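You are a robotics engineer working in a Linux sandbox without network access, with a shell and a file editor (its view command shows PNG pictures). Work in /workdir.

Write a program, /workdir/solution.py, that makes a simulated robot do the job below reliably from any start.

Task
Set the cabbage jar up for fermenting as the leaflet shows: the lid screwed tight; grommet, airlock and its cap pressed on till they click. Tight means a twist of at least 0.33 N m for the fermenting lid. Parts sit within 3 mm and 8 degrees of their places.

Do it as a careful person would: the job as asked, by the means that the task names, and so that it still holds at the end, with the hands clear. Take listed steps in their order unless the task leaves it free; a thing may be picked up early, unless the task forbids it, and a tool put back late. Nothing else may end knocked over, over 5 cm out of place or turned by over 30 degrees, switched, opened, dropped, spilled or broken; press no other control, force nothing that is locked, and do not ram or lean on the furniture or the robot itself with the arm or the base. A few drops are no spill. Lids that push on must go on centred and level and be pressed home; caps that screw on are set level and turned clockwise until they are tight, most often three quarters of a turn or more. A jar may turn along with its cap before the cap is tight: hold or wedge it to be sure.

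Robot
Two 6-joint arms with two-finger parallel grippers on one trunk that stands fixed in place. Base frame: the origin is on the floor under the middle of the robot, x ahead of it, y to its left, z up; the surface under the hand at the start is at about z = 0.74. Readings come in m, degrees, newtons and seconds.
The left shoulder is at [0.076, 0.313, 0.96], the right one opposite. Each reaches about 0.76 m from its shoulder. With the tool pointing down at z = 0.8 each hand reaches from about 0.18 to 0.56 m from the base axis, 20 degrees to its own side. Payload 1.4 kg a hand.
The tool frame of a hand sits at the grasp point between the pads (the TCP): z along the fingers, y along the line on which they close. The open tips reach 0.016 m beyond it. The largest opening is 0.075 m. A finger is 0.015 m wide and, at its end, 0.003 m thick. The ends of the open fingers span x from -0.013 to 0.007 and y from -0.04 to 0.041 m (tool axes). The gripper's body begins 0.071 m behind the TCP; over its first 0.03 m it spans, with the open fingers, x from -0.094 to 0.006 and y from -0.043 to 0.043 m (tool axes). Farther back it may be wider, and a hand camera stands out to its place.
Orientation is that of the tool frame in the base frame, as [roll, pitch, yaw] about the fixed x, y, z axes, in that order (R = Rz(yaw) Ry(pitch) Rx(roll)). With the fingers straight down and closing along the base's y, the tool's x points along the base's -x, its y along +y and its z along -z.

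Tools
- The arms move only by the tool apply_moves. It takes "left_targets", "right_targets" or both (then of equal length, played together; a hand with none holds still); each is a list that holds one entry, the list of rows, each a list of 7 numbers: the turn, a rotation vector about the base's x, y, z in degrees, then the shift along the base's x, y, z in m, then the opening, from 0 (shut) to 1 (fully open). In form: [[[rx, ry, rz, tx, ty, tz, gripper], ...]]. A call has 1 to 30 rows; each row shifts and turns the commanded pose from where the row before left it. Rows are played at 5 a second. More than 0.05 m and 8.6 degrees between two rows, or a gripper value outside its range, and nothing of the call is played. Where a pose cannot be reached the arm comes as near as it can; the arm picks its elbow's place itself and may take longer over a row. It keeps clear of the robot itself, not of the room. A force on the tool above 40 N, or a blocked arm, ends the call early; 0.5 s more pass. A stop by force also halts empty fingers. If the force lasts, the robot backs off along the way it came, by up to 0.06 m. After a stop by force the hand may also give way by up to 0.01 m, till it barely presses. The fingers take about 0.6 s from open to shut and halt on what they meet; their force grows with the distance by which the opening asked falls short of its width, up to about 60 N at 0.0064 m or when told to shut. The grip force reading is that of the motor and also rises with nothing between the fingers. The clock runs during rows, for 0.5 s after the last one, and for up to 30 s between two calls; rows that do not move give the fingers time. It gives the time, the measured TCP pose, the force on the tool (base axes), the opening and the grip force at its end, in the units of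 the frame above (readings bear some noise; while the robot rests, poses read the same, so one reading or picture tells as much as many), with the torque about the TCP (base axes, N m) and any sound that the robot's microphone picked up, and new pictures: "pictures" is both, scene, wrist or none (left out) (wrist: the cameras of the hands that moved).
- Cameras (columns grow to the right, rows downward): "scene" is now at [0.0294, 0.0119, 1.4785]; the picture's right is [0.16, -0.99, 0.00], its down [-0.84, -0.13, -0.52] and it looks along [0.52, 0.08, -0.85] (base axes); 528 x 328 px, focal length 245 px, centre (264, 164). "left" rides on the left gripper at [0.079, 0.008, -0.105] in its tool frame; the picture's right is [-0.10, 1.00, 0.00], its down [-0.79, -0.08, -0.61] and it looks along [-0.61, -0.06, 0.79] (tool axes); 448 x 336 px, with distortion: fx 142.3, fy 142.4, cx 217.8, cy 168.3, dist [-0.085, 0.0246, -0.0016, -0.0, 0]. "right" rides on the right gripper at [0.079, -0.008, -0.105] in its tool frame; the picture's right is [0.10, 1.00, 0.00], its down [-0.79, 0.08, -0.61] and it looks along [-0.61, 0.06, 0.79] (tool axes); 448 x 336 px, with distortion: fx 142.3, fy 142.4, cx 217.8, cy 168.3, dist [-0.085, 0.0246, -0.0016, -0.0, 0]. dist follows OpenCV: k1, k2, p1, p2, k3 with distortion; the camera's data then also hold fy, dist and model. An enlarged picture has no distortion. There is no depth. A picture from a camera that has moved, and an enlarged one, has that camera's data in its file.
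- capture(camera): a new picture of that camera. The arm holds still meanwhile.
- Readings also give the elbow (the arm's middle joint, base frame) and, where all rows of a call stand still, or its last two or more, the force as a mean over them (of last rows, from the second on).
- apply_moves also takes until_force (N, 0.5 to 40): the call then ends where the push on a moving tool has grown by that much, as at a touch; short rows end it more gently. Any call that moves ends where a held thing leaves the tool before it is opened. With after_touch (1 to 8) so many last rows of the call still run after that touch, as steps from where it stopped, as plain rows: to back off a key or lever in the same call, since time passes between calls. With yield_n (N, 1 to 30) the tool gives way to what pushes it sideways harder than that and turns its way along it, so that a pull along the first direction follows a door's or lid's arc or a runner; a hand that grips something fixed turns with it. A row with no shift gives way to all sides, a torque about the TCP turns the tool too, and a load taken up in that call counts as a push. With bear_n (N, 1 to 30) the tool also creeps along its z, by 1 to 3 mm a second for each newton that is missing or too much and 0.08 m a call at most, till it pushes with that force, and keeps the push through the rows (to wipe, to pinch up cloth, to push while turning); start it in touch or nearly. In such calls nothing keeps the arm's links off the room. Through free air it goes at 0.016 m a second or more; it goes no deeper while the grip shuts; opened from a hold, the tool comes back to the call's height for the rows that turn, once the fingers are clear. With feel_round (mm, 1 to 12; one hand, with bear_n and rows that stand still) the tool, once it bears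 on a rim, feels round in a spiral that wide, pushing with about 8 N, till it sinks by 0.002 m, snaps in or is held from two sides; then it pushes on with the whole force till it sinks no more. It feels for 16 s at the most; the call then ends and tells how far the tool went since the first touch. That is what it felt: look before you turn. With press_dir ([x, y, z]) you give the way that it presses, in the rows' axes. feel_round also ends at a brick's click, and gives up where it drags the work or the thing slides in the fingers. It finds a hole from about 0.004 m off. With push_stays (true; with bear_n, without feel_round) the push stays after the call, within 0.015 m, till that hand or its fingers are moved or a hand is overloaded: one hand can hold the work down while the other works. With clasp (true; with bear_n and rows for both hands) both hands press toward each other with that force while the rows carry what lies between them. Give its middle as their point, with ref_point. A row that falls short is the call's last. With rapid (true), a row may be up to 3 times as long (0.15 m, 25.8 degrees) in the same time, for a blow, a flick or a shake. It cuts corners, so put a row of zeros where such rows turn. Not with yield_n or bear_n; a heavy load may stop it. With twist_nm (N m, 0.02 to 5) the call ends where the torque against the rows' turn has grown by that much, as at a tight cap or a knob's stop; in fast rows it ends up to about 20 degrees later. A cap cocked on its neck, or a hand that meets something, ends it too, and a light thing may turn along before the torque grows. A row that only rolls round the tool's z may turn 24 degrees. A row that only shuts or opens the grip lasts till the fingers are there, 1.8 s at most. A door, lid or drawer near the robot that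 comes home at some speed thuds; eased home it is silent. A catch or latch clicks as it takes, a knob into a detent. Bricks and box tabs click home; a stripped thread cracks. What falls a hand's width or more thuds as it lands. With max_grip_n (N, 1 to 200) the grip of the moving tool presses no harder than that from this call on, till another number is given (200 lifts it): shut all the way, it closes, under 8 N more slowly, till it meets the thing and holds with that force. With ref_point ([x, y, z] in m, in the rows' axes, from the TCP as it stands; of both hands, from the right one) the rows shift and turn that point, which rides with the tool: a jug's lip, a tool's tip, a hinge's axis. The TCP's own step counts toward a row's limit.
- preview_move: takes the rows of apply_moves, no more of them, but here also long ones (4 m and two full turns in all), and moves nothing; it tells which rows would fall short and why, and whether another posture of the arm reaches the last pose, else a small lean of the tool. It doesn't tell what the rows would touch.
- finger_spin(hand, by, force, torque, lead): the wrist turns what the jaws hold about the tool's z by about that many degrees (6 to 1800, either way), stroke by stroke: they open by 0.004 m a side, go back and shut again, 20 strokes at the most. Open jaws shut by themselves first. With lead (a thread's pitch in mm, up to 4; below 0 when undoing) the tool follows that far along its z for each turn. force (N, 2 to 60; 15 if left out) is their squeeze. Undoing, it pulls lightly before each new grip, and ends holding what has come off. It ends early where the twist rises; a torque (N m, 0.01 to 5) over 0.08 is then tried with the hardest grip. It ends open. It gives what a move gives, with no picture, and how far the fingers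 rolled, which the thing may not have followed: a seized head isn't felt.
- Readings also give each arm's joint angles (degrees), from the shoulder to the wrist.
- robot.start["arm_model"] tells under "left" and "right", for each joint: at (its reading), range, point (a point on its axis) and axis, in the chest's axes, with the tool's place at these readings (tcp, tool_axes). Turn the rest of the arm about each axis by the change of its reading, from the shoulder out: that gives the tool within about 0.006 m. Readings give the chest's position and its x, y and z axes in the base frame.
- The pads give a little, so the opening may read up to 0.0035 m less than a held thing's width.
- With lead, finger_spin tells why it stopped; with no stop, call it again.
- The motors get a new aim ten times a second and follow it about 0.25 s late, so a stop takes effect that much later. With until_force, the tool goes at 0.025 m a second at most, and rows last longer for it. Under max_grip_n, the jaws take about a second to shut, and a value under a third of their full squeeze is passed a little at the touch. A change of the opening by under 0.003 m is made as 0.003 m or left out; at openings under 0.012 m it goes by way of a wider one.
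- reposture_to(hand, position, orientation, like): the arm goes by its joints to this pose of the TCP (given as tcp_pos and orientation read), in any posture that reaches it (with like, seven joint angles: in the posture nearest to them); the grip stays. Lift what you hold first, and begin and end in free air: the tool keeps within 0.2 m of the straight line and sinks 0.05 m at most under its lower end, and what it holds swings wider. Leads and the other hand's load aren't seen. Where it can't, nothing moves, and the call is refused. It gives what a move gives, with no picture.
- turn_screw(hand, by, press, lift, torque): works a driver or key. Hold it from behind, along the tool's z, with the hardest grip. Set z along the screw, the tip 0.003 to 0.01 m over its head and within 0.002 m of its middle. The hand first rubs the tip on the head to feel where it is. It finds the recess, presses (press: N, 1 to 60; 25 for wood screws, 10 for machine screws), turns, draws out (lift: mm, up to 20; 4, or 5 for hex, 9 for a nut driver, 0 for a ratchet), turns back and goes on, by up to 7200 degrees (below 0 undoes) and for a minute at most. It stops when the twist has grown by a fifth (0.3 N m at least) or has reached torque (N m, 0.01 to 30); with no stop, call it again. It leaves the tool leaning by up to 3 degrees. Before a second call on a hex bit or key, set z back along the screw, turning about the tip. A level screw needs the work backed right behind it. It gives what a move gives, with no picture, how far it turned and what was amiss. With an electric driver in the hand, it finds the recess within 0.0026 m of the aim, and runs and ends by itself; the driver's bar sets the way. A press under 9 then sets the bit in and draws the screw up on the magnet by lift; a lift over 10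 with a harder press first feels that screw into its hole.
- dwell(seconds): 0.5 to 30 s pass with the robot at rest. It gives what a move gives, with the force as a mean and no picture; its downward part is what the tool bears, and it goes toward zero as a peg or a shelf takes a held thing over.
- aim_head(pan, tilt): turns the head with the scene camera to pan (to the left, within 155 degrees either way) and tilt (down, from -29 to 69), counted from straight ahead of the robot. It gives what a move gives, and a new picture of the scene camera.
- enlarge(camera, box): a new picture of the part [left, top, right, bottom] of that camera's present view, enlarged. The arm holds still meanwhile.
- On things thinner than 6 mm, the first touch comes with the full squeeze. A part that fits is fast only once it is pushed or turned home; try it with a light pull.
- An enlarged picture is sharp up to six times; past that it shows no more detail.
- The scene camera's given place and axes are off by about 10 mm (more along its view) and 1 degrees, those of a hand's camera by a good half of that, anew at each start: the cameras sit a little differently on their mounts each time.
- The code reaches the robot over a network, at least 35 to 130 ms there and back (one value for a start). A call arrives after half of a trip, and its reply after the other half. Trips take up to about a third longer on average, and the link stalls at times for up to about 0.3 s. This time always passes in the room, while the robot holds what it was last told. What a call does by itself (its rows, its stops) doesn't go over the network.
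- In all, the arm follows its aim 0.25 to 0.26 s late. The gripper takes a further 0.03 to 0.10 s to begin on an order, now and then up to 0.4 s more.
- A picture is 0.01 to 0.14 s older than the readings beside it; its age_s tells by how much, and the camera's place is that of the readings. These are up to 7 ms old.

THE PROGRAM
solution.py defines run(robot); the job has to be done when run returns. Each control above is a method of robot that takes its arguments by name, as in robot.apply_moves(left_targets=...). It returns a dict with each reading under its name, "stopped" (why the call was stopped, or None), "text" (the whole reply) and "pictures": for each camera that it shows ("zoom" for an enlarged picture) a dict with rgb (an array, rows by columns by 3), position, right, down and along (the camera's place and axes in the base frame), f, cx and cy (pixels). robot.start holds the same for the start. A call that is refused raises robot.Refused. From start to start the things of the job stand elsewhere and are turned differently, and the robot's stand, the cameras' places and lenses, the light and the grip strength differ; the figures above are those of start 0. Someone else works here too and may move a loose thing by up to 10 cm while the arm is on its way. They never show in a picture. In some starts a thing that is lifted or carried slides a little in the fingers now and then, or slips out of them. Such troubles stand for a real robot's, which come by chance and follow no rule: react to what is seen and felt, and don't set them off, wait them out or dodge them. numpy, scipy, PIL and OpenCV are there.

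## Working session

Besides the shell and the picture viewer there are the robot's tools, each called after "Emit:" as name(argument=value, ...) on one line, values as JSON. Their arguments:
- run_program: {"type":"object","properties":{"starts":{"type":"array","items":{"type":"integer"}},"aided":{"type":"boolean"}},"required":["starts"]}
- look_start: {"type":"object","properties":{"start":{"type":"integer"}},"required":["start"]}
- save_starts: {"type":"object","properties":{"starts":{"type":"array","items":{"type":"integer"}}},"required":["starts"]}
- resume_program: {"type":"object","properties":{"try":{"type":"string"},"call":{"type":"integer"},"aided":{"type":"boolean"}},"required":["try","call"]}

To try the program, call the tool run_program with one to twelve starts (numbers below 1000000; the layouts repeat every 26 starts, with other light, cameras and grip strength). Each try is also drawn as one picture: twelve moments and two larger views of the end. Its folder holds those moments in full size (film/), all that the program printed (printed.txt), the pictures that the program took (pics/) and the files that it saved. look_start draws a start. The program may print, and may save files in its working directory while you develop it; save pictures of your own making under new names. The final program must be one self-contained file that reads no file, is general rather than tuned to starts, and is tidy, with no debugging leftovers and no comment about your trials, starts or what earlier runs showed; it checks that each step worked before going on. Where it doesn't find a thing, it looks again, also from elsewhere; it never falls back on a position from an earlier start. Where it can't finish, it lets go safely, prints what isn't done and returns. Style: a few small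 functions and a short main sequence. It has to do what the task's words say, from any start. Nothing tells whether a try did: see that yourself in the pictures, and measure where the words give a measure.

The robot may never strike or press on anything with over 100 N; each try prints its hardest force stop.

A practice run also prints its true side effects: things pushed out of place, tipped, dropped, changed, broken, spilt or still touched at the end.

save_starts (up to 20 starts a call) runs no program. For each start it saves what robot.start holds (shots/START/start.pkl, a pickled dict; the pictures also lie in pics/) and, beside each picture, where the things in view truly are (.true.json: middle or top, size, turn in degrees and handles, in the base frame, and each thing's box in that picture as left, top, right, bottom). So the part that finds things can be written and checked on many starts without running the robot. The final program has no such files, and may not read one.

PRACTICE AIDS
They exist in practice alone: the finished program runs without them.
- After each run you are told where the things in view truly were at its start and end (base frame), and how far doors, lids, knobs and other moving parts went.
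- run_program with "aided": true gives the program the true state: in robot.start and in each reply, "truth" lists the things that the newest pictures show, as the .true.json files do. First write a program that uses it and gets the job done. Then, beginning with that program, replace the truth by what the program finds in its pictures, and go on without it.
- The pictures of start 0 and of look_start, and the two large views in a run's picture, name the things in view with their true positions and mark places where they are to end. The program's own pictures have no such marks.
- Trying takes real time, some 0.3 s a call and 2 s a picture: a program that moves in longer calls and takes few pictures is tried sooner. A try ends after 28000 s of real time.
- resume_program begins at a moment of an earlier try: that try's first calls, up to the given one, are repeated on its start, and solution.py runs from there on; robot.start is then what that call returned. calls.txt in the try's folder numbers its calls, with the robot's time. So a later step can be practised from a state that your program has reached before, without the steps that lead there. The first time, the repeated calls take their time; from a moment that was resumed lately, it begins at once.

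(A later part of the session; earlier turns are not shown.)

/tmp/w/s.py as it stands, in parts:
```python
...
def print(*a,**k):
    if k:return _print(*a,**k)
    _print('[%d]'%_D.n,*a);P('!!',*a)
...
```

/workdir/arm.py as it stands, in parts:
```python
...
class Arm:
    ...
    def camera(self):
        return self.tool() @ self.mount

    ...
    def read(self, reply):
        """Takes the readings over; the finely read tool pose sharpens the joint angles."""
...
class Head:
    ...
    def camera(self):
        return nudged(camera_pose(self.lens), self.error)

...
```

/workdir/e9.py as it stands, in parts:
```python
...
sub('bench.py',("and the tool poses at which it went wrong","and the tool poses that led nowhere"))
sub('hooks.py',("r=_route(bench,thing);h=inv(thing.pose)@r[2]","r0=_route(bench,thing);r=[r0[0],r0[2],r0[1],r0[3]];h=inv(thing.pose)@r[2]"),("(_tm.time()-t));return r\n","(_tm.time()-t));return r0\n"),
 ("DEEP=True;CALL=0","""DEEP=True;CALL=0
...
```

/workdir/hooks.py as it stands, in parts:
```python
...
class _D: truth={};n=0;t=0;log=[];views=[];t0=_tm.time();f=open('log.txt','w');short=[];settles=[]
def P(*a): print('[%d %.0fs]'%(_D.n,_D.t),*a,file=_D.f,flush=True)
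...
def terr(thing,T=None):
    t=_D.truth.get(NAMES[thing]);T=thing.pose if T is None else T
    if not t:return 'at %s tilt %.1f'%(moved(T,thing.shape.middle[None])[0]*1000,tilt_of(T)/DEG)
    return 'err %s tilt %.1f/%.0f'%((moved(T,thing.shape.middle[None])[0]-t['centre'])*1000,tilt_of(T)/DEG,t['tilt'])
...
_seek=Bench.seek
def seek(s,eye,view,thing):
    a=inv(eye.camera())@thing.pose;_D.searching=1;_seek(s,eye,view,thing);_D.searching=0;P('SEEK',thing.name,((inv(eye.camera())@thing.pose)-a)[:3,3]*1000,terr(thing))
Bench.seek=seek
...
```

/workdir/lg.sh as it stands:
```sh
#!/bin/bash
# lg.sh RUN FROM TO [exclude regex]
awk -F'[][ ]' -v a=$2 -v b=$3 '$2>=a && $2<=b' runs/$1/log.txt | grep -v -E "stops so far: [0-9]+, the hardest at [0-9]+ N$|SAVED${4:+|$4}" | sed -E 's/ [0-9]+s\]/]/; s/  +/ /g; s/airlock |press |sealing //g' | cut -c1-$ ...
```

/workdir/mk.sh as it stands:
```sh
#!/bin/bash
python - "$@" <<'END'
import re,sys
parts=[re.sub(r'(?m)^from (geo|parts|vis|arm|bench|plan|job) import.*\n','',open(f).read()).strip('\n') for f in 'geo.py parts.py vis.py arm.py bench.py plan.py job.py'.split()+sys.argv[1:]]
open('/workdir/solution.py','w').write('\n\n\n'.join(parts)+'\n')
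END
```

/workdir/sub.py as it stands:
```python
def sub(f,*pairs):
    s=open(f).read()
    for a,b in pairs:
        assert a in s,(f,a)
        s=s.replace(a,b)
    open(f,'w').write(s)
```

```bash
cd /workdir && python - <<'END'
from sub import sub
sub('hooks.py',("_D.searching=1;_seek(s,eye,view,thing);_D.searching=0;P('SEEK',thing.name,((inv(eye.camera())@thing.pose)-a)[:3,3]*1000,terr(thing))","_D.searching=1;r=_seek(s,eye,view,thing);_D.searching=0;P('SEEK',thing.name,r,((inv(eye.camera())@thing.pose)-a)[:3,3]*1000,terr(thing));return r"))
END
./mk.sh hooks.py && python -c "import solution"; rm -f log.txt lags.txt
```

```text
(no output)
```

Emit:
run_program(starts=[100,101,102,103,104,105,106,107,108,109], aided=true)

```text
start 100: the program ran to its end; ended at 1218 s after 706 calls; force stops 0; side effects: none; picture: runs/046_start100/film.png
truly, at the start (base frame, m): cabbage jar middle [0.47, -0.014, 0.811], turned 171.0 degrees; press disc middle [0.497, 0.125, 0.768], turned -90.0 degrees; stoneware weight middle [0.631, 0.071, 0.762], turned -162.0 degrees; sealing ring middle [0.497, 0.21, 0.76], turned -90.0 degrees; airlock float middle [0.434, -0.122, 0.758], turned 160.0 degrees; fermenting lid middle [0.593, 0.173, 0.766], turned -93.0 degrees; rubber grommet middle [0.488, -0.107, 0.759], turned 52.0 degrees; airlock body middle [0.626, -0.238, 0.766], turned -62.0 degrees; airlock cap middle [0.524, -0.24, 0.756], turned 49.0 degrees; black hose plug middle [0.488, 0.483, 0.756], turned -37.0 degrees; black hose plug middle [0.488, 0.521, 0.756], turned 36.0 degrees; yellow hose plug middle [0.488, 0.559, 0.756], turned -13.0 degrees; yellow hose plug middle [0.488, 0.597, 0.756], turned 13.0 degrees; airlock board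 middle [0.552, -0.17, 0.753], turned -90.0 degrees; black hose middle [0.592, 0.502, 0.753]; short hose board middle [0.602, 0.54, 0.744], turned -90.0 degrees
truly, at the end (base frame, m): cabbage jar middle [0.251, -0.014, 0.811], turned -160.0 degrees; press disc middle [0.25, -0.015, 0.86], turned -114.0 degrees; stoneware weight middle [0.251, -0.014, 0.86], turned 70.0 degrees; sealing ring middle [0.252, -0.014, 0.881], turned -61.0 degrees; airlock float middle [0.251, -0.013, 0.959], turned -156.0 degrees; fermenting lid middle [0.251, -0.014, 0.886], turned -144.0 degrees; rubber grommet middle [0.251, -0.014, 0.905], turned 43.0 degrees; airlock body middle [0.251, -0.014, 0.94], turned -80.0 degrees; airlock cap middle [0.251, -0.014, 0.978], turned 106.0 degrees; green hose plug middle [0.488, -0.463, 0.756], turned 10.0 degrees; green hose plug middle [0.488, -0.501, 0.756], turned -15.0 degrees; black hose plug middle [0.488, 0.483, 0.756], turned -37.0 degrees; red hose plug middle [0.488, -0.541, 0.756], turned 5.0 degrees; black hose plug middle [0.488, 0.521, 0.756], turned 36.0 degrees; yellow hose plug middle [0.488, 0.559, 0.756], turned -13.0 degrees; red hose plug middle [0.488, -0.579, 0.756], turned -19.0 degrees
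[706] real 1675 s, 167 views, settle 1.9

start 101: the program ran to its end; ended at 1245 s after 800 calls; force stops 0; side effects: none; picture: runs/046_start101/film.png
truly, at the start (base frame, m): cabbage jar middle [0.434, 0.054, 0.811], turned 101.0 degrees; press disc middle [0.436, 0.169, 0.768], turned -87.0 degrees; stoneware weight middle [0.563, 0.172, 0.764], turned -83.0 degrees; sealing ring middle [0.431, 0.254, 0.76], turned -87.0 degrees; airlock float middle [0.55, -0.082, 0.766], turned -160.0 degrees; fermenting lid middle [0.557, 0.326, 0.763], turned 78.0 degrees; rubber grommet middle [0.504, -0.145, 0.759], turned 120.0 degrees; airlock body middle [0.578, -0.131, 0.765], turned 57.0 degrees; airlock cap middle [0.394, -0.146, 0.755], turned 64.0 degrees; jar weight board middle [0.488, 0.217, 0.748], turned -87.0 degrees; airlock board middle [0.502, -0.12, 0.753], turned -90.0 degrees; green hose plug middle [0.438, -0.413, 0.756], turned 10.0 degrees; green hose plug middle [0.438, -0.451, 0.756], turned -15.0 degrees
truly, at the end (base frame, m): cabbage jar middle [0.26, -0.004, 0.811], turned 78.0 degrees; press disc middle [0.26, -0.006, 0.86], turned -125.0 degrees; stoneware weight middle [0.26, -0.006, 0.86], turned -149.0 degrees; airlock float middle [0.259, -0.004, 0.959], turned -129.0 degrees; fermenting lid middle [0.26, -0.004, 0.886], turned 5.0 degrees; rubber grommet middle [0.26, -0.004, 0.905], turned 137.0 degrees; airlock body middle [0.26, -0.004, 0.94], turned -52.0 degrees; airlock cap middle [0.26, -0.004, 0.978], turned -119.0 degrees; green hose plug middle [0.438, -0.413, 0.756], turned 10.0 degrees; green hose plug middle [0.438, -0.451, 0.756], turned -15.0 degrees; red hose plug middle [0.438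, -0.491, 0.756], turned 5.0 degrees; red hose plug middle [0.438, -0.529, 0.756], turned -19.0 degrees; black hose plug middle [0.438, 0.533, 0.756], turned -37.0 degrees; long hose board middle [0.552, -0.51, 0.744], turned -90.0 degrees; jar weight board middle [0.488, 0.217, 0.748], turned -87.0 degrees; green hose middle [0.576, -0.431, 0.752]
[621] airlock cap: no hand can get there
[653] airlock cap: no hand can get there
[685] airlock cap: no hand can get there
[717] airlock cap: no hand can get there
[800] real 1623 s, 200 views, settle 1.8

start 102: the program ran to its end; ended at 1678 s after 1001 calls; force stops 0; side effects: none; picture: runs/046_start102/film.png
truly, at the start (base frame, m): cabbage jar middle [0.433, 0.133, 0.811], turned -94.0 degrees; press disc middle [0.492, 0.266, 0.768], turned -111.0 degrees; stoneware weight middle [0.587, 0.247, 0.764], turned 127.0 degrees; sealing ring middle [0.447, 0.36, 0.76], turned -90.0 degrees; airlock float middle [0.639, -0.106, 0.752], turned 53.0 degrees; fermenting lid middle [0.559, 0.424, 0.763], turned 60.0 degrees; rubber grommet middle [0.601, 0.071, 0.752], turned -146.0 degrees; airlock body middle [0.413, 0.019, 0.766], turned 36.0 degrees; airlock cap middle [0.423, -0.072, 0.756], turned -7.0 degrees; black hose plug middle [0.438, 0.633, 0.756], turned -37.0 degrees; airlock board middle [0.506, -0.02, 0.753], turned -90.0 degrees; black hose plug middle [0.438, 0.671, 0.756], turned 36.0 degrees; yellow hose plug middle [0.438, 0.709, 0.756], turned -13.0 degrees; green hose plug middle [0.438, -0.313, 0.756], turned 10.0 degrees; yellow hose plug middle [0.438, 0.747, 0.756], turned 13.0 degrees; jar weight board middle [0.502, 0.32, 0.748], turned -90.0 degrees
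truly, at the end (base frame, m): cabbage jar middle [0.252, -0.011, 0.811], turned -128.0 degrees; press disc middle [0.252, -0.012, 0.86], turned -170.0 degrees; stoneware weight middle [0.251, -0.012, 0.86], turned -41.0 degrees; airlock float middle [0.251, -0.012, 0.959], turned 159.0 degrees; fermenting lid middle [0.252, -0.011, 0.886], turned -35.0 degrees; rubber grommet middle [0.252, -0.011, 0.905], turned 81.0 degrees; airlock body middle [0.252, -0.011, 0.94], turned -103.0 degrees; airlock cap middle [0.252, -0.011, 0.978], turned 6.0 degrees; red hose plug middle [0.438, -0.429, 0.756], turned -19.0 degrees; red hose plug middle [0.438, -0.391, 0.756], turned 5.0 degrees; green hose plug middle [0.438, -0.351, 0.756], turned -15.0 degrees; green hose plug middle [0.438, -0.313, 0.756], turned 10.0 degrees; jar weight board middle [0.502, 0.32, 0.748], turned -90.0 degrees; long hose board middle [0.552, -0.41, 0.744], turned -90.0 degrees; red hose middle [0.576, -0.411, 0.752]; green hose middle [0.576, -0.331, 0.752]
[261] weight: the weight catches on its way in
[390] sealing ring: stopped in row 8 (left hand): the held thing left the tool; the commanded pose is now the measured one
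[1001] real 2187 s, 227 views, settle 1.7

start 103: the program ran to its end; ended at 1270 s after 758 calls; force stops 0; side effects: none; picture: runs/046_start103/film.png
truly, at the start (base frame, m): cabbage jar middle [0.419, -0.003, 0.811], turned -113.0 degrees; press disc middle [0.422, 0.118, 0.768], turned 17.0 degrees; stoneware weight middle [0.546, 0.077, 0.763], turned 0.0 degrees; sealing ring middle [0.447, 0.21, 0.76], turned -90.0 degrees; airlock float middle [0.581, -0.207, 0.766], turned 18.0 degrees; fermenting lid middle [0.584, 0.249, 0.764], turned 5.0 degrees; rubber grommet middle [0.387, -0.101, 0.751], turned 98.0 degrees; airlock body middle [0.577, -0.133, 0.766], turned -134.0 degrees; airlock cap middle [0.399, -0.257, 0.752], turned -154.0 degrees; black hose plug middle [0.438, 0.483, 0.756], turned -37.0 degrees; black hose plug middle [0.438, 0.521, 0.756], turned 36.0 degrees; yellow hose plug middle [0.438, 0.559, 0.756], turned -13.0 degrees; airlock board middle [0.502, -0.17, 0.753], turned -90.0 degrees; yellow hose plug middle [0.438, 0.597, 0.756], turned 13.0 degrees; black hose middle [0.542, 0.502, 0.753]; short hose board middle [0.552, 0.54, 0.744], turned -90.0 degrees
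truly, at the end (base frame, m): cabbage jar middle [0.244, -0.002, 0.811], turned -106.0 degrees; press disc middle [0.245, -0.003, 0.86], turned -21.0 degrees; stoneware weight middle [0.245, -0.002, 0.86], turned -37.0 degrees; airlock float middle [0.244, -0.003, 0.959], turned 56.0 degrees; fermenting lid middle [0.244, -0.002, 0.886], turned -86.0 degrees; rubber grommet middle [0.244, -0.002, 0.905], turned 140.0 degrees; airlock body middle [0.244, -0.002, 0.94], turned -104.0 degrees; airlock cap middle [0.244, -0.002, 0.978], turned -158.0 degrees; black hose plug middle [0.438, 0.483, 0.756], turned -37.0 degrees; green hose plug middle [0.438, -0.463, 0.756], turned 10.0 degrees; black hose plug middle [0.438, 0.521, 0.756], turned 36.0 degrees; green hose plug middle [0.438, -0.501, 0.756], turned -15.0 degrees; red hose plug middle [0.438, -0.541, 0.756], turned 5.0 degrees; red hose plug middle [0.438, -0.579, 0.756], turned -19.0 degrees; black hose middle [0.542, 0.502, 0.753]; short hose board middle [0.552, 0.54, 0.744], turned -90.0 degrees
[758] real 1726 s, 176 views, settle 2.1

start 104: the program ran to its end; ended at 1247 s after 791 calls; force stops 0; side effects: none; picture: runs/046_start104/film.png
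truly, at the start (base frame, m): cabbage jar middle [0.425, 0.108, 0.811], turned 18.0 degrees; press disc middle [0.42, 0.219, 0.768], turned 166.0 degrees; stoneware weight middle [0.543, 0.213, 0.764], turned -166.0 degrees; sealing ring middle [0.447, 0.31, 0.76], turned -90.0 degrees; airlock float middle [0.504, 0.02, 0.758], turned 168.0 degrees; fermenting lid middle [0.552, 0.31, 0.766], turned -90.0 degrees; rubber grommet middle [0.56, -0.066, 0.759], turned -40.0 degrees; airlock body middle [0.401, -0.137, 0.765], turned -102.0 degrees; airlock cap middle [0.445, -0.037, 0.756], turned 62.0 degrees; red hose plug middle [0.438, -0.441, 0.756], turned 5.0 degrees; green hose plug middle [0.438, -0.401, 0.756], turned -15.0 degrees; red hose plug middle [0.438, -0.479, 0.756], turned -19.0 degrees; green hose plug middle [0.438, -0.363, 0.756], turned 10.0 degrees; jar weight board middle [0.502, 0.27, 0.748], turned -90.0 degrees; long hose board middle [0.552, -0.46, 0.744], turned -90.0 degrees; red hose middle [0.576, -0.461, 0.752]
truly, at the end (base frame, m): cabbage jar middle [0.25, -0.02, 0.811], turned 2.0 degrees; airlock float middle [0.25, -0.02, 0.959], turned 130.0 degrees; fermenting lid middle [0.25, -0.02, 0.886], turned -136.0 degrees; rubber grommet middle [0.25, -0.02, 0.905], turned -23.0 degrees; airlock body middle [0.25, -0.02, 0.94], turned -73.0 degrees; airlock cap middle [0.25, -0.02, 0.978], turned 84.0 degrees; green hose plug middle [0.438, -0.401, 0.756], turned -15.0 degrees; red hose plug middle [0.438, -0.441, 0.756], turned 5.0 degrees; green hose plug middle [0.438, -0.363, 0.756], turned 10.0 degrees; red hose plug middle [0.438, -0.479, 0.756], turned -19.0 degrees; jar weight board middle [0.502, 0.27, 0.748],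 turned -90.0 degrees; long hose board middle [0.552, -0.46, 0.744], turned -90.0 degrees; green hose middle [0.576, -0.381, 0.752]; red hose middle [0.576, -0.461, 0.752]; black hose middle [0.542, 0.602, 0.753]; short hose board middle [0.552, 0.64, 0.744], turned -90.0 degrees
[185] weight: stopped in row 10 (left hand): the held thing left the tool; the commanded pose is now the measured one
[791] real 1642 s, 180 views, settle 2.2

start 105: the program ran to its end; ended at 2101 s after 1191 calls; force stops 0; side effects: none; picture: runs/046_start105/film.png
truly, at the start (base frame, m): cabbage jar middle [0.446, 0.048, 0.811], turned 17.0 degrees; press disc middle [0.39, 0.163, 0.767], turned -76.0 degrees; stoneware weight middle [0.556, 0.151, 0.764], turned -73.0 degrees; sealing ring middle [0.447, 0.26, 0.76], turned -90.0 degrees; airlock float middle [0.404, -0.1, 0.766], turned 53.0 degrees; fermenting lid middle [0.56, 0.309, 0.766], turned -73.0 degrees; rubber grommet middle [0.582, -0.147, 0.759], turned -54.0 degrees; airlock body middle [0.483, -0.216, 0.757], turned -91.0 degrees; airlock cap middle [0.462, -0.155, 0.756], turned -90.0 degrees; black hose plug middle [0.438, 0.533, 0.756], turned -37.0 degrees; black hose plug middle [0.438, 0.571, 0.756], turned 36.0 degrees; red hose plug middle [0.438, -0.491, 0.756], turned 5.0 degrees; green hose plug middle [0.438, -0.451, 0.756], turned -15.0 degrees; red hose plug middle [0.438, -0.529, 0.756], turned -19.0 degrees; green hose plug middle [0.438, -0.413, 0.756], turned 10.0 degrees; yellow hose plug middle [0.438, 0.609, 0.756], turned -13.0 degrees
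truly, at the end (base frame, m): cabbage jar middle [0.256, 0.002, 0.811], turned -17.0 degrees; airlock float middle [0.257, 0.003, 0.959], turned 78.0 degrees; fermenting lid middle [0.256, 0.002, 0.886], turned -146.0 degrees; rubber grommet middle [0.256, 0.002, 0.905], turned -6.0 degrees; airlock body middle [0.256, 0.002, 0.94], turned -116.0 degrees; airlock cap middle [0.295, 0.157, 0.748], turned -125.0 degrees; green hose plug middle [0.438, -0.413, 0.756], turned 10.0 degrees; green hose plug middle [0.438, -0.451, 0.756], turned -15.0 degrees; red hose plug middle [0.438, -0.491, 0.756], turned 5.0 degrees; red hose plug middle [0.438, -0.529, 0.756], turned -19.0 degrees; jar weight board middle [0.502, 0.22, 0.748], turned -90.0 degrees; black hose middle [0.542, 0.552, 0.753]; short hose board middle [0.552, 0.59, 0.744], turned -90.0 degrees; long hose board middle [0.552, -0.51, 0.744], turned -90.0 degrees; green hose middle [0.576, -0.431, 0.752]; red hose middle [0.576, -0.511, 0.752]
[136] weight: the weight is not where it was
[772] airlock cap: stopped in row 12 (right hand): the held thing left the tool; the commanded pose is now the measured one
[793] airlock cap: the airlock cap is not where it was
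[811] airlock cap: the airlock cap is not where it was
[839] airlock cap: the arm does not get where it is sent
[862] airlock cap: the airlock cap is not where it was
[881] airlock cap: the airlock cap is not where it was
[903] airlock cap: the airlock cap is not where it was
[926] airlock cap: the airlock cap is not where it was
[958] airlock cap: the arm does not get where it is sent
[1061] airlock cap: the airlock cap catches on its way in
[1083] airlock cap: no hand can get there
[1103] airlock cap: the airlock cap is not where it was
[1123] airlock cap: the airlock cap is not where it was
[1142] airlock cap: the airlock cap is not where it was
[1168] airlock cap: the airlock cap is not where it was
[1188] airlock cap: the airlock cap is not where it was
[1188] Not done: airlock cap
[1191] real 2655 s, 319 views, settle 1.6

start 106: the program ran to its end; ended at 1269 s after 788 calls; force stops 0; side effects: none; picture: runs/046_start106/film.png
truly, at the start (base frame, m): cabbage jar middle [0.511, 0.063, 0.811], turned -17.0 degrees; press disc middle [0.447, 0.175, 0.768], turned -90.0 degrees; stoneware weight middle [0.534, 0.172, 0.764], turned 122.0 degrees; sealing ring middle [0.447, 0.26, 0.76], turned -90.0 degrees; airlock float middle [0.603, -0.031, 0.758], turned -31.0 degrees; fermenting lid middle [0.541, 0.287, 0.766], turned -1.0 degrees; rubber grommet middle [0.386, -0.162, 0.751], turned -112.0 degrees; airlock body middle [0.641, -0.187, 0.757], turned -110.0 degrees; airlock cap middle [0.41, -0.039, 0.753], turned 147.0 degrees; airlock board middle [0.502, -0.12, 0.753], turned -90.0 degrees; jar weight board middle [0.502, 0.22, 0.748], turned -90.0 degrees; green hose plug middle [0.438, -0.413, 0.756], turned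 10.0 degrees; green hose plug middle [0.438, -0.451, 0.756], turned -15.0 degrees
truly, at the end (base frame, m): cabbage jar middle [0.264, 0.002, 0.811], turned -55.0 degrees; press disc middle [0.263, 0.001, 0.86], turned -144.0 degrees; stoneware weight middle [0.263, 0.002, 0.86], turned 72.0 degrees; sealing ring middle [0.264, 0.003, 0.881], turned -86.0 degrees; airlock float middle [0.262, 0.001, 0.959], turned -1.0 degrees; fermenting lid middle [0.264, 0.002, 0.886], turned -79.0 degrees; rubber grommet middle [0.264, 0.002, 0.905], turned -82.0 degrees; airlock body middle [0.264, 0.002, 0.94], turned 74.0 degrees; airlock cap middle [0.264, 0.002, 0.978], turned 149.0 degrees; green hose plug middle [0.438, -0.413, 0.756], turned 10.0 degrees; green hose plug middle [0.438, -0.451, 0.756], turned -15.0 degrees; red hose plug middle [0.438, -0.491, 0.756], turned 5.0 degrees; red hose plug middle [0.438, -0.529, 0.756], turned -19.0 degrees; black hose middle [0.542, 0.552, 0.753]; jar weight board middle [0.502, 0.22, 0.748], turned -90.0 degrees; long hose board middle [0.552, -0.51, 0.744], turned -90.0 degrees
[788] real 1685 s, 172 views, settle 2.3

start 107: the program ran to its end; ended at 1214 s after 697 calls; force stops 0; side effects: none; picture: runs/046_start107/film.png
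truly, at the start (base frame, m): cabbage jar middle [0.537, 0.042, 0.811], turned 146.0 degrees; press disc middle [0.414, 0.161, 0.768], turned 23.0 degrees; stoneware weight middle [0.543, 0.205, 0.764], turned -100.0 degrees; sealing ring middle [0.447, 0.26, 0.76], turned -90.0 degrees; airlock float middle [0.437, -0.187, 0.766], turned 28.0 degrees; fermenting lid middle [0.596, 0.316, 0.763], turned -166.0 degrees; rubber grommet middle [0.579, -0.206, 0.752], turned 176.0 degrees; airlock body middle [0.622, -0.074, 0.758], turned 0.0 degrees; airlock cap middle [0.386, -0.08, 0.753], turned -107.0 degrees; airlock board middle [0.502, -0.12, 0.753], turned -90.0 degrees; jar weight board middle [0.502, 0.22, 0.748], turned -90.0 degrees; green hose plug middle [0.438, -0.413, 0.756], turned 10.0 degrees; green hose plug middle [0.438, -0.451, 0.756], turned -15.0 degrees
truly, at the end (base frame, m): cabbage jar middle [0.259, 0.002, 0.811], turned 110.0 degrees; press disc middle [0.26, 0.001, 0.86], turned -14.0 degrees; stoneware weight middle [0.259, 0.002, 0.86], turned -152.0 degrees; sealing ring middle [0.259, 0.003, 0.881], turned -78.0 degrees; airlock float middle [0.26, 0.004, 0.959], turned 66.0 degrees; fermenting lid middle [0.259, 0.002, 0.886], turned 110.0 degrees; rubber grommet middle [0.259, 0.002, 0.905], turned -41.0 degrees; airlock body middle [0.259, 0.002, 0.94], turned 98.0 degrees; airlock cap middle [0.259, 0.002, 0.978], turned -60.0 degrees; green hose plug middle [0.438, -0.413, 0.756], turned 10.0 degrees; green hose plug middle [0.438, -0.451, 0.756], turned -15.0 degrees; red hose plug middle [0.438, -0.491, 0.756], turned 5.0 degrees; red hose plug middle [0.438, -0.529, 0.756], turned -19.0 degrees; long hose board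 middle [0.552, -0.51, 0.744], turned -90.0 degrees; jar weight board middle [0.502, 0.22, 0.748], turned -90.0 degrees; black hose middle [0.542, 0.552, 0.753]
[697] real 1697 s, 166 views, settle 1.8

start 108: the program ran to its end; ended at 1229 s after 708 calls; force stops 0; side effects: none; picture: runs/046_start108/film.png
truly, at the start (base frame, m): cabbage jar middle [0.444, 0.06, 0.811], turned 99.0 degrees; press disc middle [0.447, 0.175, 0.768], turned -90.0 degrees; stoneware weight middle [0.582, 0.149, 0.764], turned 77.0 degrees; sealing ring middle [0.447, 0.26, 0.76], turned -90.0 degrees; airlock float middle [0.416, -0.142, 0.766], turned -16.0 degrees; fermenting lid middle [0.533, 0.276, 0.766], turned 173.0 degrees; rubber grommet middle [0.439, -0.057, 0.759], turned 170.0 degrees; airlock body middle [0.477, -0.106, 0.766], turned -66.0 degrees; airlock cap middle [0.491, -0.206, 0.753], turned 2.0 degrees; black hose plug middle [0.438, 0.533, 0.756], turned -37.0 degrees; black hose plug middle [0.438, 0.571, 0.756], turned 36.0 degrees; green hose plug middle [0.438, -0.451, 0.756], turned -15.0 degrees; red hose plug middle [0.438, -0.491, 0.756], turned 5.0 degrees; green hose plug middle [0.438, -0.413, 0.756], turned 10.0 degrees; red hose plug middle [0.438, -0.529, 0.756], turned -19.0 degrees; yellow hose plug middle [0.438, 0.609, 0.756], turned -13.0 degrees
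truly, at the end (base frame, m): cabbage jar middle [0.26, -0.007, 0.811], turned 66.0 degrees; press disc middle [0.262, -0.008, 0.86], turned -118.0 degrees; stoneware weight middle [0.261, -0.008, 0.86], turned 34.0 degrees; sealing ring middle [0.261, -0.008, 0.881], turned 154.0 degrees; airlock float middle [0.261, -0.007, 0.959], turned 32.0 degrees; fermenting lid middle [0.26, -0.007, 0.886], turned 101.0 degrees; rubber grommet middle [0.26, -0.007, 0.905], turned 166.0 degrees; airlock body middle [0.26, -0.007, 0.94], turned -73.0 degrees; airlock cap middle [0.26, -0.007, 0.978], turned 93.0 degrees; green hose plug middle [0.438, -0.413, 0.756], turned 10.0 degrees; green hose plug middle [0.438, -0.451, 0.756], turned -15.0 degrees; red hose plug middle [0.438, -0.491, 0.756], turned 5.0 degrees; red hose plug middle [0.438, -0.529, 0.756], turned -19.0 degrees; long hose board middle [0.552, -0.51, 0.744], turned -90.0 degrees; green hose middle [0.576, -0.431, 0.752]; black hose middle [0.542, 0.552, 0.753]
[708] real 1710 s, 166 views, settle 1.9

start 109: the program ran to its end; ended at 1239 s after 731 calls; force stops 0; side effects: none; picture: runs/046_start109/film.png
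truly, at the start (base frame, m): cabbage jar middle [0.424, 0.107, 0.811], turned -176.0 degrees; press disc middle [0.462, 0.22, 0.768], turned -45.0 degrees; stoneware weight middle [0.557, 0.225, 0.764], turned -90.0 degrees; sealing ring middle [0.447, 0.31, 0.76], turned -90.0 degrees; airlock float middle [0.621, -0.082, 0.759], turned -83.0 degrees; fermenting lid middle [0.552, 0.31, 0.766], turned -90.0 degrees; rubber grommet middle [0.387, -0.029, 0.751], turned 26.0 degrees; airlock body middle [0.466, -0.078, 0.766], turned 21.0 degrees; airlock cap middle [0.515, 0.012, 0.754], turned 9.0 degrees; red hose plug middle [0.438, -0.441, 0.756], turned 5.0 degrees; green hose plug middle [0.438, -0.401, 0.756], turned -15.0 degrees; red hose plug middle [0.438, -0.479, 0.756], turned -19.0 degrees; green hose plug middle [0.438, -0.363, 0.756], turned 10.0 degrees; black hose plug middle [0.438, 0.583, 0.756], turned -37.0 degrees; black hose plug middle [0.438, 0.621, 0.756], turned 36.0 degrees; yellow hose plug middle [0.438, 0.659, 0.756], turned -13.0 degrees
truly, at the end (base frame, m): cabbage jar middle [0.268, -0.011, 0.811], turned 153.0 degrees; press disc middle [0.268, -0.01, 0.86], turned -98.0 degrees; stoneware weight middle [0.267, -0.01, 0.86], turned -151.0 degrees; airlock float middle [0.27, -0.01, 0.959], turned -44.0 degrees; fermenting lid middle [0.268, -0.011, 0.886], turned -173.0 degrees; rubber grommet middle [0.268, -0.011, 0.905], turned 34.0 degrees; airlock body middle [0.268, -0.011, 0.94], turned -90.0 degrees; airlock cap middle [0.268, -0.011, 0.978], turned 42.0 degrees; red hose plug middle [0.438, -0.441, 0.756], turned 5.0 degrees; green hose plug middle [0.438, -0.401, 0.756], turned -15.0 degrees; red hose plug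 middle [0.438, -0.479, 0.756], turned -19.0 degrees; green hose plug middle [0.438, -0.363, 0.756], turned 10.0 degrees; jar weight board middle [0.502, 0.27, 0.748], turned -90.0 degrees; long hose board middle [0.552, -0.46, 0.744], turned -90.0 degrees; red hose middle [0.576, -0.461, 0.752]; green hose middle [0.576, -0.381, 0.752]
[731] real 1683 s, 176 views, settle 1.8
```

```bash
cd /workdir && W=170 ./lg.sh 046_start105 740 1200 "push|see .* (lid|body)" | head -120
```

```text
[744] see left float q 0.88 step 2.1 err [-1.1 0.3 -0.2] tilt 0.7/0
[744] seated float 1.3 [ 0.5 1.2 42.9] tilt 0.6 TRUE rel [1.0 1.0] foot 201 tilt 0
[744] ## cap disc [ 1.0 -2.0] foot 100 tilt 0 weight [ 1.0 -1.0] foot 104 tilt 0 jar [0.256, 0.002, 0.811]
[758] see right cap q 0.90 step 1.3 err [0.5 8.3 0.1] tilt 0.8/0
[759] route cap right tilt 16 grip 9.5 5 q [19.7 41.9 97.2 25.4 88.3 -4.5] spare None 1.6s
[762] see right cap q 0.91 step 0.2 err [0.6 8.2 0.1] tilt 0.2/0
[764] see right cap q 0.92 step 0.1 err [0.7 8.2 0.0] tilt 0.0/0
[767] grasp right cap gap 40.6
[769] sight cap q 0.96 0.97 moved [-0.9 -0.0 -0.5] 2.1 deg tilt 2.6
[771] >> apply_moves heard: thud | stopped in row 12 (right hand): the held thing left the tool; the commanded pose is now the measured one
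[772] !! cap: stopped in row 12 (right hand): the held thing left the tool; the commanded pose is now the measured one
[782] see scene cap q 0.82 step 0.0 err [-12.9 7.7 6.4] tilt 19.7/180
[787] see right cap q 0.84 step 14.3 err [-6.1 13.0 -2.6] tilt 19.4/180
[788] route cap left tilt 16 grip 9.5 5 q [ 46.4 63.4 58.4 59.0 90.5 -43.4] spare None 3.2s
[793] see left cap q 0.83 step 32.4 err [ 3.7 -12.0 4.4] tilt 19.0/180
[793] grasp left cap gap 55.0
[793] !! cap: the cap is not where it was
[803] see scene cap q 0.79 step 14.1 err [-3.7 -0.6 4.5] tilt 15.8/180
[807] see left cap q 0.82 step 5.3 err [-0.3 -1.4 4.5] tilt 12.1/180
[808] route cap left tilt 16 grip 9.5 5 q [ 43.1 41.8 104.2 2.8 88.0 -3.7] spare None 1.6s
[811] see left cap q 0.71 step 24.2 err [ 21.1 -18.4 9.3] tilt 14.5/180
[811] grasp left cap gap 55.0
[811] !! cap: the cap is not where it was
[822] see scene cap q 0.77 step 14.1 err [11.0 -9.3 5.9] tilt 16.1/180
[827] see right cap q 0.81 step 34.9 err [-2.8 26.7 3.7] tilt 12.3/180
[828] route cap right tilt 16 grip 9.5 5 q [ 44.9 58.9 70.4 50.5 88.5 -56.3] spare None 1.5s
[831] see right cap q 0.78 step 3.8 err [-1.0 30.0 4.0] tilt 12.8/180
[833] see right cap q 0.75 step 3.2 err [-3.2 32.0 3.9] tilt 10.8/180
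[839] grasp right cap gap 55.0
[839] !! cap: the arm does not get where it is sent
[851] see scene cap q 0.79 step 38.6 err [ 7.6 -7.7 6.3] tilt 20.5/180
[856] see left cap q 0.83 step 10.1 err [-2.0 -5.2 6.5] tilt 21.9/180
[857] route cap right tilt 16 grip 9.5 5 q [33.5 66.4 55.8 64.8 80.5 0.6] spare None 2.0s
[862] see right cap q 0.82 step 43.3 err [11.7 35.6 2.9] tilt 8.8/180
[862] grasp right cap gap 55.0
[862] !! cap: the cap is not where it was
[872] see scene cap q 0.86 step 41.9 err [ 0.9 -5.5 5.1] tilt 16.1/180
[877] see left cap q 0.80 step 4.3 err [-3.2 -0.3 5.0] tilt 14.3/180
[878] route cap left tilt 16 grip 9.5 5 q [ 35.8 54.7 78.7 43.2 55.1 -85.1] spare None 2.0s
[881] see left cap q 0.57 step 16.5 err [ 3.0 11.7 3.3] tilt 7.7/180
[881] grasp left cap gap 55.0
[881] !! cap: the cap is not where it was
[896] see right cap q 0.79 step 7.2 err [-9.1 16.3 2.9] tilt 9.8/180
[897] route cap left tilt 8 grip 9.5 5 q [ 44.3 60.9 65.2 48.8 87.6 -17.6] spare None 2.2s
[901] see left cap q 0.81 step 13.1 err [2.5 9.1 5.2] tilt 17.3/180
[903] see left cap q 0.83 step 15.0 err [10.4 1.5 7.4] tilt 14.1/180
[903] grasp left cap gap 55.0
[903] !! cap: the cap is not where it was
[915] see scene cap q 0.80 step 23.1 err [-4.2 13.0 6.4] tilt 20.5/180
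[920] see right cap q 0.79 step 12.8 err [-21.1 12.2 5.8] tilt 16.5/180
[921] route cap left tilt 16 grip 9.5 5 q [ 42.3 35.4 117.4 -7.4 75.5 -39.3] spare None 1.7s
[926] see left cap q 0.63 step 13.1 err [-9.3 18.1 2.1] tilt 6.6/180
[926] grasp left cap gap 55.0
[926] !! cap: the cap is not where it was
[941] see right cap q 0.79 step 12.7 err [-0.4 19.5 7.6] tilt 14.5/180
[942] route cap right tilt 16 grip 9.5 5 q [ 42.5 62.4 62.3 53.9 92.9 -16.6] spare None 2.3s
[945] see right cap q 0.76 step 5.5 err [-1.7 14.6 7.3] tilt 17.2/180
[947] see right cap q 0.76 step 14.4 err [ 2.4 27.7 6.1] tilt 13.2/180
[958] grasp right cap gap 55.0
[958] !! cap: the arm does not get where it is sent
[974] see left cap q 0.70 step 12.4 err [11.7 31.8 6.5] tilt 12.4/180
[975] route cap left tilt 8 grip 9.5 5 q [ 45.7 53.9 75.4 50.6 84.6 -97.5] spare None 1.7s
[978] see left cap q 0.68 step 4.3 err [11.5 27.7 5.4] tilt 12.4/180
[980] see left cap q 0.65 step 8.8 err [ 3.6 26.4 4.3] tilt 6.2/180
[983] grasp left cap gap 40.0
[985] sight cap q 0.69 0.70 moved [-2.7 -0.1 -2.9] 1.5 deg tilt 5.0
[988] sight cap q 0.76 0.76 0.72 0.84 moved [ 0.1 0.3 -0.1] 1.7 deg tilt 2.5 off [ -1.3 0.4 113.2] TRUE rel [-1.0 0.0] foot 270 tilt 175
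[990] sight cap q 0.80 0.81 0.77 0.85 moved [ 0.2 0.2 -0.1] 1.3 deg tilt 2.9 off [-0.6 0.4 93.7] TRUE rel [-1.0 1.0] foot 251 tilt 176
[993] sight cap q 0.80 0.82 0.75 0.86 moved [-0.2 -0.1 0.2] 0.3 deg tilt 1.2 off [-0.3 0.3 88.9] TRUE rel [0.0 1.0] foot 246 tilt 176
[999] CAUGHT cap (0, 0) [ 2.0 5.5 84.3] TRUE rel [3.0 7.0] foot 243 tilt 177
[1001] sight cap q 0.77 0.74 0.73 0.84 moved [ 0.2 0.1 -0.3] 1.5 deg tilt 1.7 off [ 1.1 3.0 95.9] TRUE rel [1.0 3.0] foot 253 tilt 177
[1007] sight cap q 0.86 0.87 0.75 0.81 moved [-0.1 -0.1 0.1] 1.2 deg tilt 1.2 off [-1.8 -0.5 88.4] TRUE rel [-2.0 0.0] foot 247 tilt 176
[1016] CAUGHT cap (0, 0) [-0.7 -0.9 85.0] TRUE rel [-1.0 0.0] foot 243 tilt 179
[1019] sight cap q 0.72 0.72 0.77 0.78 moved [ 0.2 0.0 -0.2] 0.5 deg tilt 2.5 off [-1.4 0.4 96.1] TRUE rel [-2.0 1.0] foot 254 tilt 175
[1023] sight cap q 0.81 0.83 0.72 0.85 moved [-0.1 -0.0 0.0] 0.2 deg tilt 0.7 off [-1.9 2.8 88.3] TRUE rel [-2.0 4.0] foot 246 tilt 177
[1030] CAUGHT cap (-2, 0) [-1.2 3.2 84.8] TRUE rel [0.0 5.0] foot 242 tilt 180
[1032] sight cap q 0.68 0.69 0.76 0.83 moved [ 0.1 0.0 -0.3] 0.5 deg tilt 1.7 off [-1.3 1.8 96.5] TRUE rel [-1.0 2.0] foot 253 tilt 176
[1036] sight cap q 0.62 0.58 0.80 0.83 moved [-0.7 0.1 -1.5] 2.2 deg tilt 3.7 off [ 1.1 -1.7 91.1] TRUE rel [ 0.0 -1.0] foot 249 tilt 176
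[1044] CAUGHT cap (2, 0) [-1.5 -3.0 84.8] TRUE rel [-1.0 -1.0] foot 243 tilt 179
[1046] sight cap q 0.67 0.56 0.78 0.80 moved [ 0.2 -0.1 -0.6] 2.6 deg tilt 0.7 off [-0.3 1.5 97.0] TRUE rel [0.0 2.0] foot 254 tilt 177
[1048] sight cap q 0.82 0.81 0.72 0.86 moved [ 0.0 -0.0 -0.1] 0.4 deg tilt 0.6 off [-2.0 0.1 89.3] TRUE rel [-1.0 1.0] foot 247 tilt 176
[1052] CAUGHT cap (0, -2) [-2.0 -0.6 84.6] TRUE rel [-1.0 1.0] foot 242 tilt 180
[1054] sight cap q 0.69 0.69 0.80 0.85 moved [-0.1 0.0 -0.0] 0.1 deg tilt 2.4 off [-2.6 1.5 96.3] TRUE rel [-3.0 2.0] foot 254 tilt 176
[1057] sight cap q 0.83 0.83 0.77 0.84 moved [-0.0 -0.0 0.0] 0.1 deg tilt 1.1 off [ 1.1 1.6 89.2] TRUE rel [1.0 3.0] foot 249 tilt 176
[1061] CAUGHT cap (0, 2) [-0.7 2.6 85.0] TRUE rel [-1.0 3.0] foot 243 tilt 179
[1061] !! cap: the cap catches on its way in
[1063] sight cap q 0.82 0.83 moved [-0.1 -0.0 -0.1] 1.6 deg tilt 3.1
[1066] MOVED cap [0.3, 0.163, 0.782] [0.301, 0.162, 0.751]
[1083] see left cap q 0.80 step 22.7 err [ 2.2 21.7 -20.9] tilt 12.8/180
[1083] !! cap: no hand can get there
[1097] see left cap q 0.86 step 8.1 err [-0.3 17.3 -4.2] tilt 19.7/180
[1098] route cap left tilt -20 grip 9.5 4 q [ 28.6 31.8 121.6 25.5 86.2 5.9] spare [0.0 0.0 1.0] 8.9s
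[1101] see left cap q 0.78 step 2.8 err [ 0.7 19.7 -1.9] tilt 19.0/180
[1103] see left cap q 0.81 step 4.0 err [ 0.6 14.9 -0.2] tilt 18.3/180
[1103] grasp left cap gap 49.0
[1103] !! cap: the cap is not where it was
[1118] see left cap q 0.85 step 5.8 err [-5.4 20.7 -0.3] tilt 14.7/180
[1119] route cap left tilt 8 grip 9.5 5 q [ 14.7 27.6 132.7 20.5 79.1 82.6] spare None 3.4s
[1123] see left cap q 0.86 step 10.4 err [-8.5 27.4 0.3] tilt 11.8/180
[1123] grasp left cap gap 55.0
[1123] !! cap: the cap is not where it was
[1137] see left cap q 0.85 step 5.2 err [-3.3 24.1 -1.6] tilt 17.0/180
[1138] route cap left tilt 16 grip 9.5 5 q [ 40.8 24.0 138.2 14.9 89.0 -86.8] spare None 3.9s
[1142] see left cap q 0.76 step 11.7 err [-4.1 17.7 3.1] tilt 20.6/180
[1142] grasp left cap gap 55.0
[1142] !! cap: the cap is not where it was
[1157] see left cap q 0.82 step 2.4 err [-5.4 23.0 4.5] tilt 17.4/180
[1158] barred left [ 36.1 21.0 139.2 9.1 109.6 57.8]
[1159] barred left [ 37.3 21.6 138.7 7.5 109.0 43.5]
[1160] barred left [ 35.2 20.3 139.9 10.7 109.9 72.5]
[1161] route cap right tilt 24 grip 9.5 5 q [ 62.4 61.5 63.9 48.6 76.9 -100.6] spare None 2.4s
[1166] see right cap q 0.75 step 22.0 err [-27.0 24.3 3.9] tilt 11.9/180
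[1167] MOVED cap [0.299, 0.161, 0.748] [0.298, 0.156, 0.756]
[1168] MOVED cap [0.298, 0.156, 0.756] [0.289, 0.14, 0.762]
[1168] see right cap q 0.62 step 43.4 err [-50.7 20.2 -8.0] tilt 16.8/104
[1168] grasp right cap gap 55.0
[1168] !! cap: the cap is not where it was
[1171] MOVED cap [0.288, 0.139, 0.761] [0.293, 0.152, 0.758]
[1172] MOVED cap [0.293, 0.152, 0.758] [0.295, 0.157, 0.748]
[1180] see scene cap q 0.67 step 62.7 err [ 0.7 28.3 0.2] tilt 1.8/180
```

```bash
cd /workdir && W=170 ./lg.sh 046_start101 590 800 "push|see .* (lid|body)" | head -50
```

```text
[595] see right float q 0.90 step 1.7 err [-5.4 -5.2 -0.6] tilt 0.9/0
[595] seated float 1.4 [-1.4 -0.3 42.6] tilt 0.8 TRUE rel [-1.0 0.0] foot 201 tilt 0
[595] ## cap disc [ 0.0 -2.0] foot 100 tilt 0 weight [ 0.0 -2.0] foot 104 tilt 0 jar [0.26, -0.004, 0.811]
[609] see right cap q 0.92 step 1.1 err [-7.9 -3.0 0.5] tilt 26.3/23
[610] route cap right tilt 8 grip 9.5 5 q [ 33.3 24.7 131.8 -5.3 111.6 28.6] spare None 2.8s
[613] see right cap q 0.66 step 0.5 err [-7.8 -3.0 0.5] tilt 23.6/23
[615] see right cap q 0.63 step 0.2 err [-7.6 -3.0 0.4] tilt 23.3/23
[619] grasp right cap gap 40.8
[621] sight cap q 0.82 0.82 moved [-0.3 0.2 0.7] 0.5 deg tilt 23.8
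[621] !! cap: no hand can get there
[624] sight cap q 0.77 0.79 moved [ 0.1 0.1 -0.1] 1.0 deg tilt 23.6
[627] MOVED cap [0.304, -0.179, 0.777] [0.307, -0.178, 0.749]
[643] see right cap q 0.73 step 1.1 err [-7.5 -2.9 -0.3] tilt 0.9/0
[644] route cap right tilt 8 grip 9.5 5 q [ 28.5 23.4 131.2 16.8 87.3 -16.4] spare None 2.5s
[647] see right cap q 0.70 step 0.2 err [-7.4 -3.0 -0.2] tilt 0.4/0
[649] see right cap q 0.67 step 0.2 err [-7.3 -3.1 -0.4] tilt 0.3/0
[651] grasp right cap gap 40.7
[653] sight cap q 0.62 0.62 moved [-0.3 -0.0 1.1] 0.9 deg tilt 1.1
[653] !! cap: no hand can get there
[656] sight cap q 0.64 0.64 moved [-0.2 0.2 0.3] 0.4 deg tilt 1.2
[659] MOVED cap [0.31, -0.177, 0.78] [0.307, -0.179, 0.748]
[675] see right cap q 0.73 step 0.7 err [-8.7 -1.6 -0.6] tilt 1.0/0
[676] route cap right tilt 8 grip 9.5 5 q [ 22.9 21.8 134.1 17.3 94.6 52.3] spare None 4.6s
[679] see right cap q 0.71 step 0.4 err [-8.6 -1.7 -0.2] tilt 0.5/0
[681] see right cap q 0.69 step 0.4 err [-8.6 -1.5 -0.6] tilt 0.2/0
[683] grasp right cap gap 40.7
[685] sight cap q 0.62 0.62 moved [ 0.6 -0.0 0.6] 0.9 deg tilt 1.1
[685] !! cap: no hand can get there
[688] sight cap q 0.61 0.61 moved [-0.1 -0.0 0.2] 0.3 deg tilt 1.4
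[691] MOVED cap [0.309, -0.178, 0.778] [0.306, -0.18, 0.748]
[707] see right cap q 0.74 step 0.7 err [-8.2 -1.9 -0.1] tilt 1.4/0
[708] route cap right tilt 8 grip 9.5 5 q [ 32.0 21.1 135.0 17.4 84.5 -58.6] spare None 2.2s
[711] see right cap q 0.68 step 0.3 err [-8.2 -2.1 0.1] tilt 1.1/0
[713] see right cap q 0.67 step 0.1 err [-8.1 -2.2 -0.0] tilt 0.8/0
[715] grasp right cap gap 40.7
[717] sight cap q 0.63 0.61 moved [-0.3 -0.1 0.8] 0.8 deg tilt 1.3
[717] !! cap: no hand can get there
[720] sight cap q 0.67 0.66 moved [-0.6 0.5 0.5] 1.1 deg tilt 1.8
[723] MOVED cap [0.309, -0.178, 0.78] [0.308, -0.179, 0.749]
[739] see right cap q 0.74 step 0.6 err [-9.1 -1.5 -0.3] tilt 1.4/0
[740] route cap left tilt 16 grip 9.5 5 q [ 62.0 71.5 40.8 56.0 77.2 -43.8] spare None 2.6s
[745] see left cap q 0.65 step 0.8 err [-8.6 -2.2 0.0] tilt 1.5/0
[747] see left cap q 0.68 step 0.3 err [-8.4 -2.4 -0.0] tilt 1.5/0
[754] grasp left cap gap 41.0
[755] MOVED cap [0.306, -0.178, 0.748] [0.305, -0.175, 0.78]
[756] sight cap q 0.73 0.72 moved [ 0.3 0.3 -0.9] 2.0 deg tilt 3.7
[759] sight cap q 0.79 0.80 0.66 0.77 moved [-0.8 -0.1 1.2] 1.4 deg tilt 2.0 off [ 0.6 -5.9 117.4] TRUE rel [ 0.0 -6.0] foot 274 tilt 4
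[761] sight cap q 0.80 0.81 0.77 0.81 moved [-0.1 -0.1 0.0] 0.4 deg tilt 2.4 off [-2.1 1.6 97.5] TRUE rel [-2.0 1.0] foot 255 tilt 4
[765] sight cap q 0.87 0.89 0.74 0.79 moved [-0.0 -0.0 0.1] 0.6 deg tilt 1.2 off [ 0.6 0.3 88.6] TRUE rel [1.0 0.0] foot 247 tilt 3
[768] sight cap q 0.84 0.84 moved [ 0.0 0.0 -0.0] 0.5 deg tilt 2.0
```

```bash
cd /workdir && python - <<'END'
import glob,re
n=0
for f in sorted(glob.glob('runs/*_start*/log.txt')):
    L=open(f).read().split('\n')
    if not any('## jar' in l for l in L):continue
    n+=1
    for i,l in enumerate(L):
        if '!!' in l and ('left the tool' in l or 'slipped' in l):
            name=l.split('!! ')[1].split(':')[0]
            nx=[m for m in L[i:i+30] if ' see ' in m and name in m]
            pv=[m for m in L[max(0,i-6):i] if 'heard' in m]
            print(f[5:18],l[:7],name,re.findall(r'row \d+|slipped',l),'thud' if pv else '',re.findall(r'tilt \S+',nx[0]) if nx else None)
print(n)
END
```

```text
032_start4/lo [345 60 grommet ['slipped']  ['tilt 0.3/0']
032_start4/lo [375 64 grommet ['slipped']  ['tilt 1.1/0']
032_start4/lo [379 65 grommet ['row 14']  ['tilt 1.1/0']
032_start4/lo [416 71 grommet ['row 16']  ['tilt 91.1/90']
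032_start4/lo [439 76 grommet ['slipped']  ['tilt 90.0/90']
032_start4/lo [470 81 grommet ['slipped']  ['tilt 89.9/90']
032_start5/lo [409 70 airlock body ['slipped']  ['tilt 89.8/90']
032_start6/lo [135 23 weight ['slipped']  ['tilt 1.0/0']
032_start6/lo [526 95 airlock body ['slipped']  ['tilt 90.8/90']
032_start7/lo [36 64s jar ['row 1']  ['tilt 0.0/0']
032_start7/lo [440 79 airlock body ['slipped']  ['tilt 90.6/90']
032_start7/lo [480 86 airlock body ['slipped']  ['tilt 89.5/90']
032_start7/lo [524 94 airlock body ['slipped']  ['tilt 89.6/90']
032_start7/lo [561 10 airlock body ['slipped']  ['tilt 90.4/90']
032_start7/lo [610 10 airlock body ['slipped']  ['tilt 90.1/90']
032_start7/lo [652 11 airlock body ['slipped']  ['tilt 89.9/90']
032_start7/lo [690 12 airlock body ['slipped']  ['tilt 90.1/90']
032_start7/lo [731 12 airlock body ['slipped']  ['tilt 89.7/90']
032_start7/lo [773 13 airlock body ['slipped']  ['tilt 89.8/90']
032_start7/lo [815 14 airlock body ['slipped']  ['tilt 90.0/90']
032_start7/lo [861 15 airlock body ['slipped']  ['tilt 90.3/90']
032_start7/lo [902 15 airlock body ['slipped']  None
034_start14/l [185 33 sealing ring ['row 6']  ['tilt 1.2/0']
034_start4/lo [35 74s jar ['row 8']  ['tilt 0.0/0']
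034_start7/lo [425 78 airlock body ['slipped']  ['tilt 90.7/90']
034_start7/lo [457 85 airlock body ['row 8']  ['tilt 90.9/90']
034_start7/lo [603 10 airlock cap ['row 8']  ['tilt 1.0/0']
035_start1/lo [139 24 weight ['row 10']  ['tilt 0.7/0']
035_start10/l [38 69s jar ['row 8']  ['tilt 0.0/0']
035_start10/l [446 78 grommet ['row 8'] thud ['tilt 92.6/90']
035_start34/l [788 15 airlock cap ['row 8']  ['tilt 0.8/0']
035_start4/lo [420 81 grommet ['row 8'] thud ['tilt 61.0/59']
035_start9/lo [260 43 lid ['row 10'] thud ['tilt 0.6/0']
037_start16/l [207 40 sealing ring ['row 8']  ['tilt 0.3/0']
037_start21/l [41 84s jar ['row 8']  ['tilt 0.0/0']
041_start31/l [988 16 airlock cap ['slipped']  ['tilt 1.9/0']
041_start31/l [1042 1 airlock cap ['slipped'] thud ['tilt 23.8/0']
041_start31/l [1218 1 airlock cap ['slipped']  ['tilt 1.4/0']
041_start31/l [1278 2 airlock cap ['slipped'] thud ['tilt 2.3/0']
041_start31/l [1415 2 airlock cap ['slipped'] thud ['tilt 1.9/0']
041_start31/l [1466 2 airlock cap ['slipped']  ['tilt 1.6/0']
041_start31/l [1510 2 airlock cap ['slipped']  None
041_start43/l [42 86s jar ['row 12']  ['tilt 0.0/0']
041_start50/l [429 78 grommet ['row 4']  ['tilt 2.7/0']
042_start43/l [243 40 sealing ring ['row 8']  ['tilt 8.0/8']
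042_start68/l [422 72 grommet ['slipped']  ['tilt 57.9/59']
042_start70/l [152 24 weight ['row 7']  ['tilt 1.6/0']
042_start70/l [298 46 lid ['row 9'] thud ['tilt 0.4/0']
042_start70/l [636 10 airlock body ['row 8']  ['tilt 90.9/90']
042_start76/l [417 73 grommet ['slipped']  ['tilt 90.5/90']
042_start76/l [457 80 grommet ['row 2']  ['tilt 54.6/59']
042_start76/l [459 81 grommet ['row 5']  ['tilt 54.6/59']
042_start76/l [494 88 grommet ['row 3']  ['tilt 2.7/0']
042_start76/l [596 10 airlock body ['row 10']  ['tilt 74.6/74']
046_start102/ [390 61 sealing ring ['row 8']  ['tilt 15.0/15']
046_start104/ [185 28 weight ['row 10']  ['tilt 0.8/0']
046_start105/ [772 13 airlock cap ['row 12'] thud ['tilt 19.7/180']
60
```

```bash
cd /workdir && cat off.py show.py | cut -c1-260; python show.py 4 0.6 046_start105:782,787,793,807,811,833,985,1097
```

```text
import sys,os,pickle
os.makedirs('/tmp/w',exist_ok=True)
os.system('cat geo.py parts.py vis.py arm.py bench.py plan.py job.py hooks.py | grep -v -E "^from (geo|parts|vis|arm|bench|plan|job) import" > /tmp/w/s.py');os.chdir('/tmp/w');exec(compile(open('s.py').read(),'s.py','exec'));os.chdir('/workdir')
print=_print
class Rob:start={};Refused=KeyError
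def load(run,tag):return restore(Rob(),pickle.load(open(f'runs/{run}/state_{tag}.pkl','rb')))
import sys
from dev import *
ims=[]
for a in sys.argv[3:]:
    run,ns=a.split(':');R=recs(run)
    for n in ns.split(','):
        lo,hi=(n.split('-')*2)[:2] if '-' in n else (n,n)
        ims+=[shot(r,float(sys.argv[2])) for r in R if int(lo)<=r['n']<=int(hi)]
grid(ims,int(sys.argv[1]));print(len(ims))
8
```

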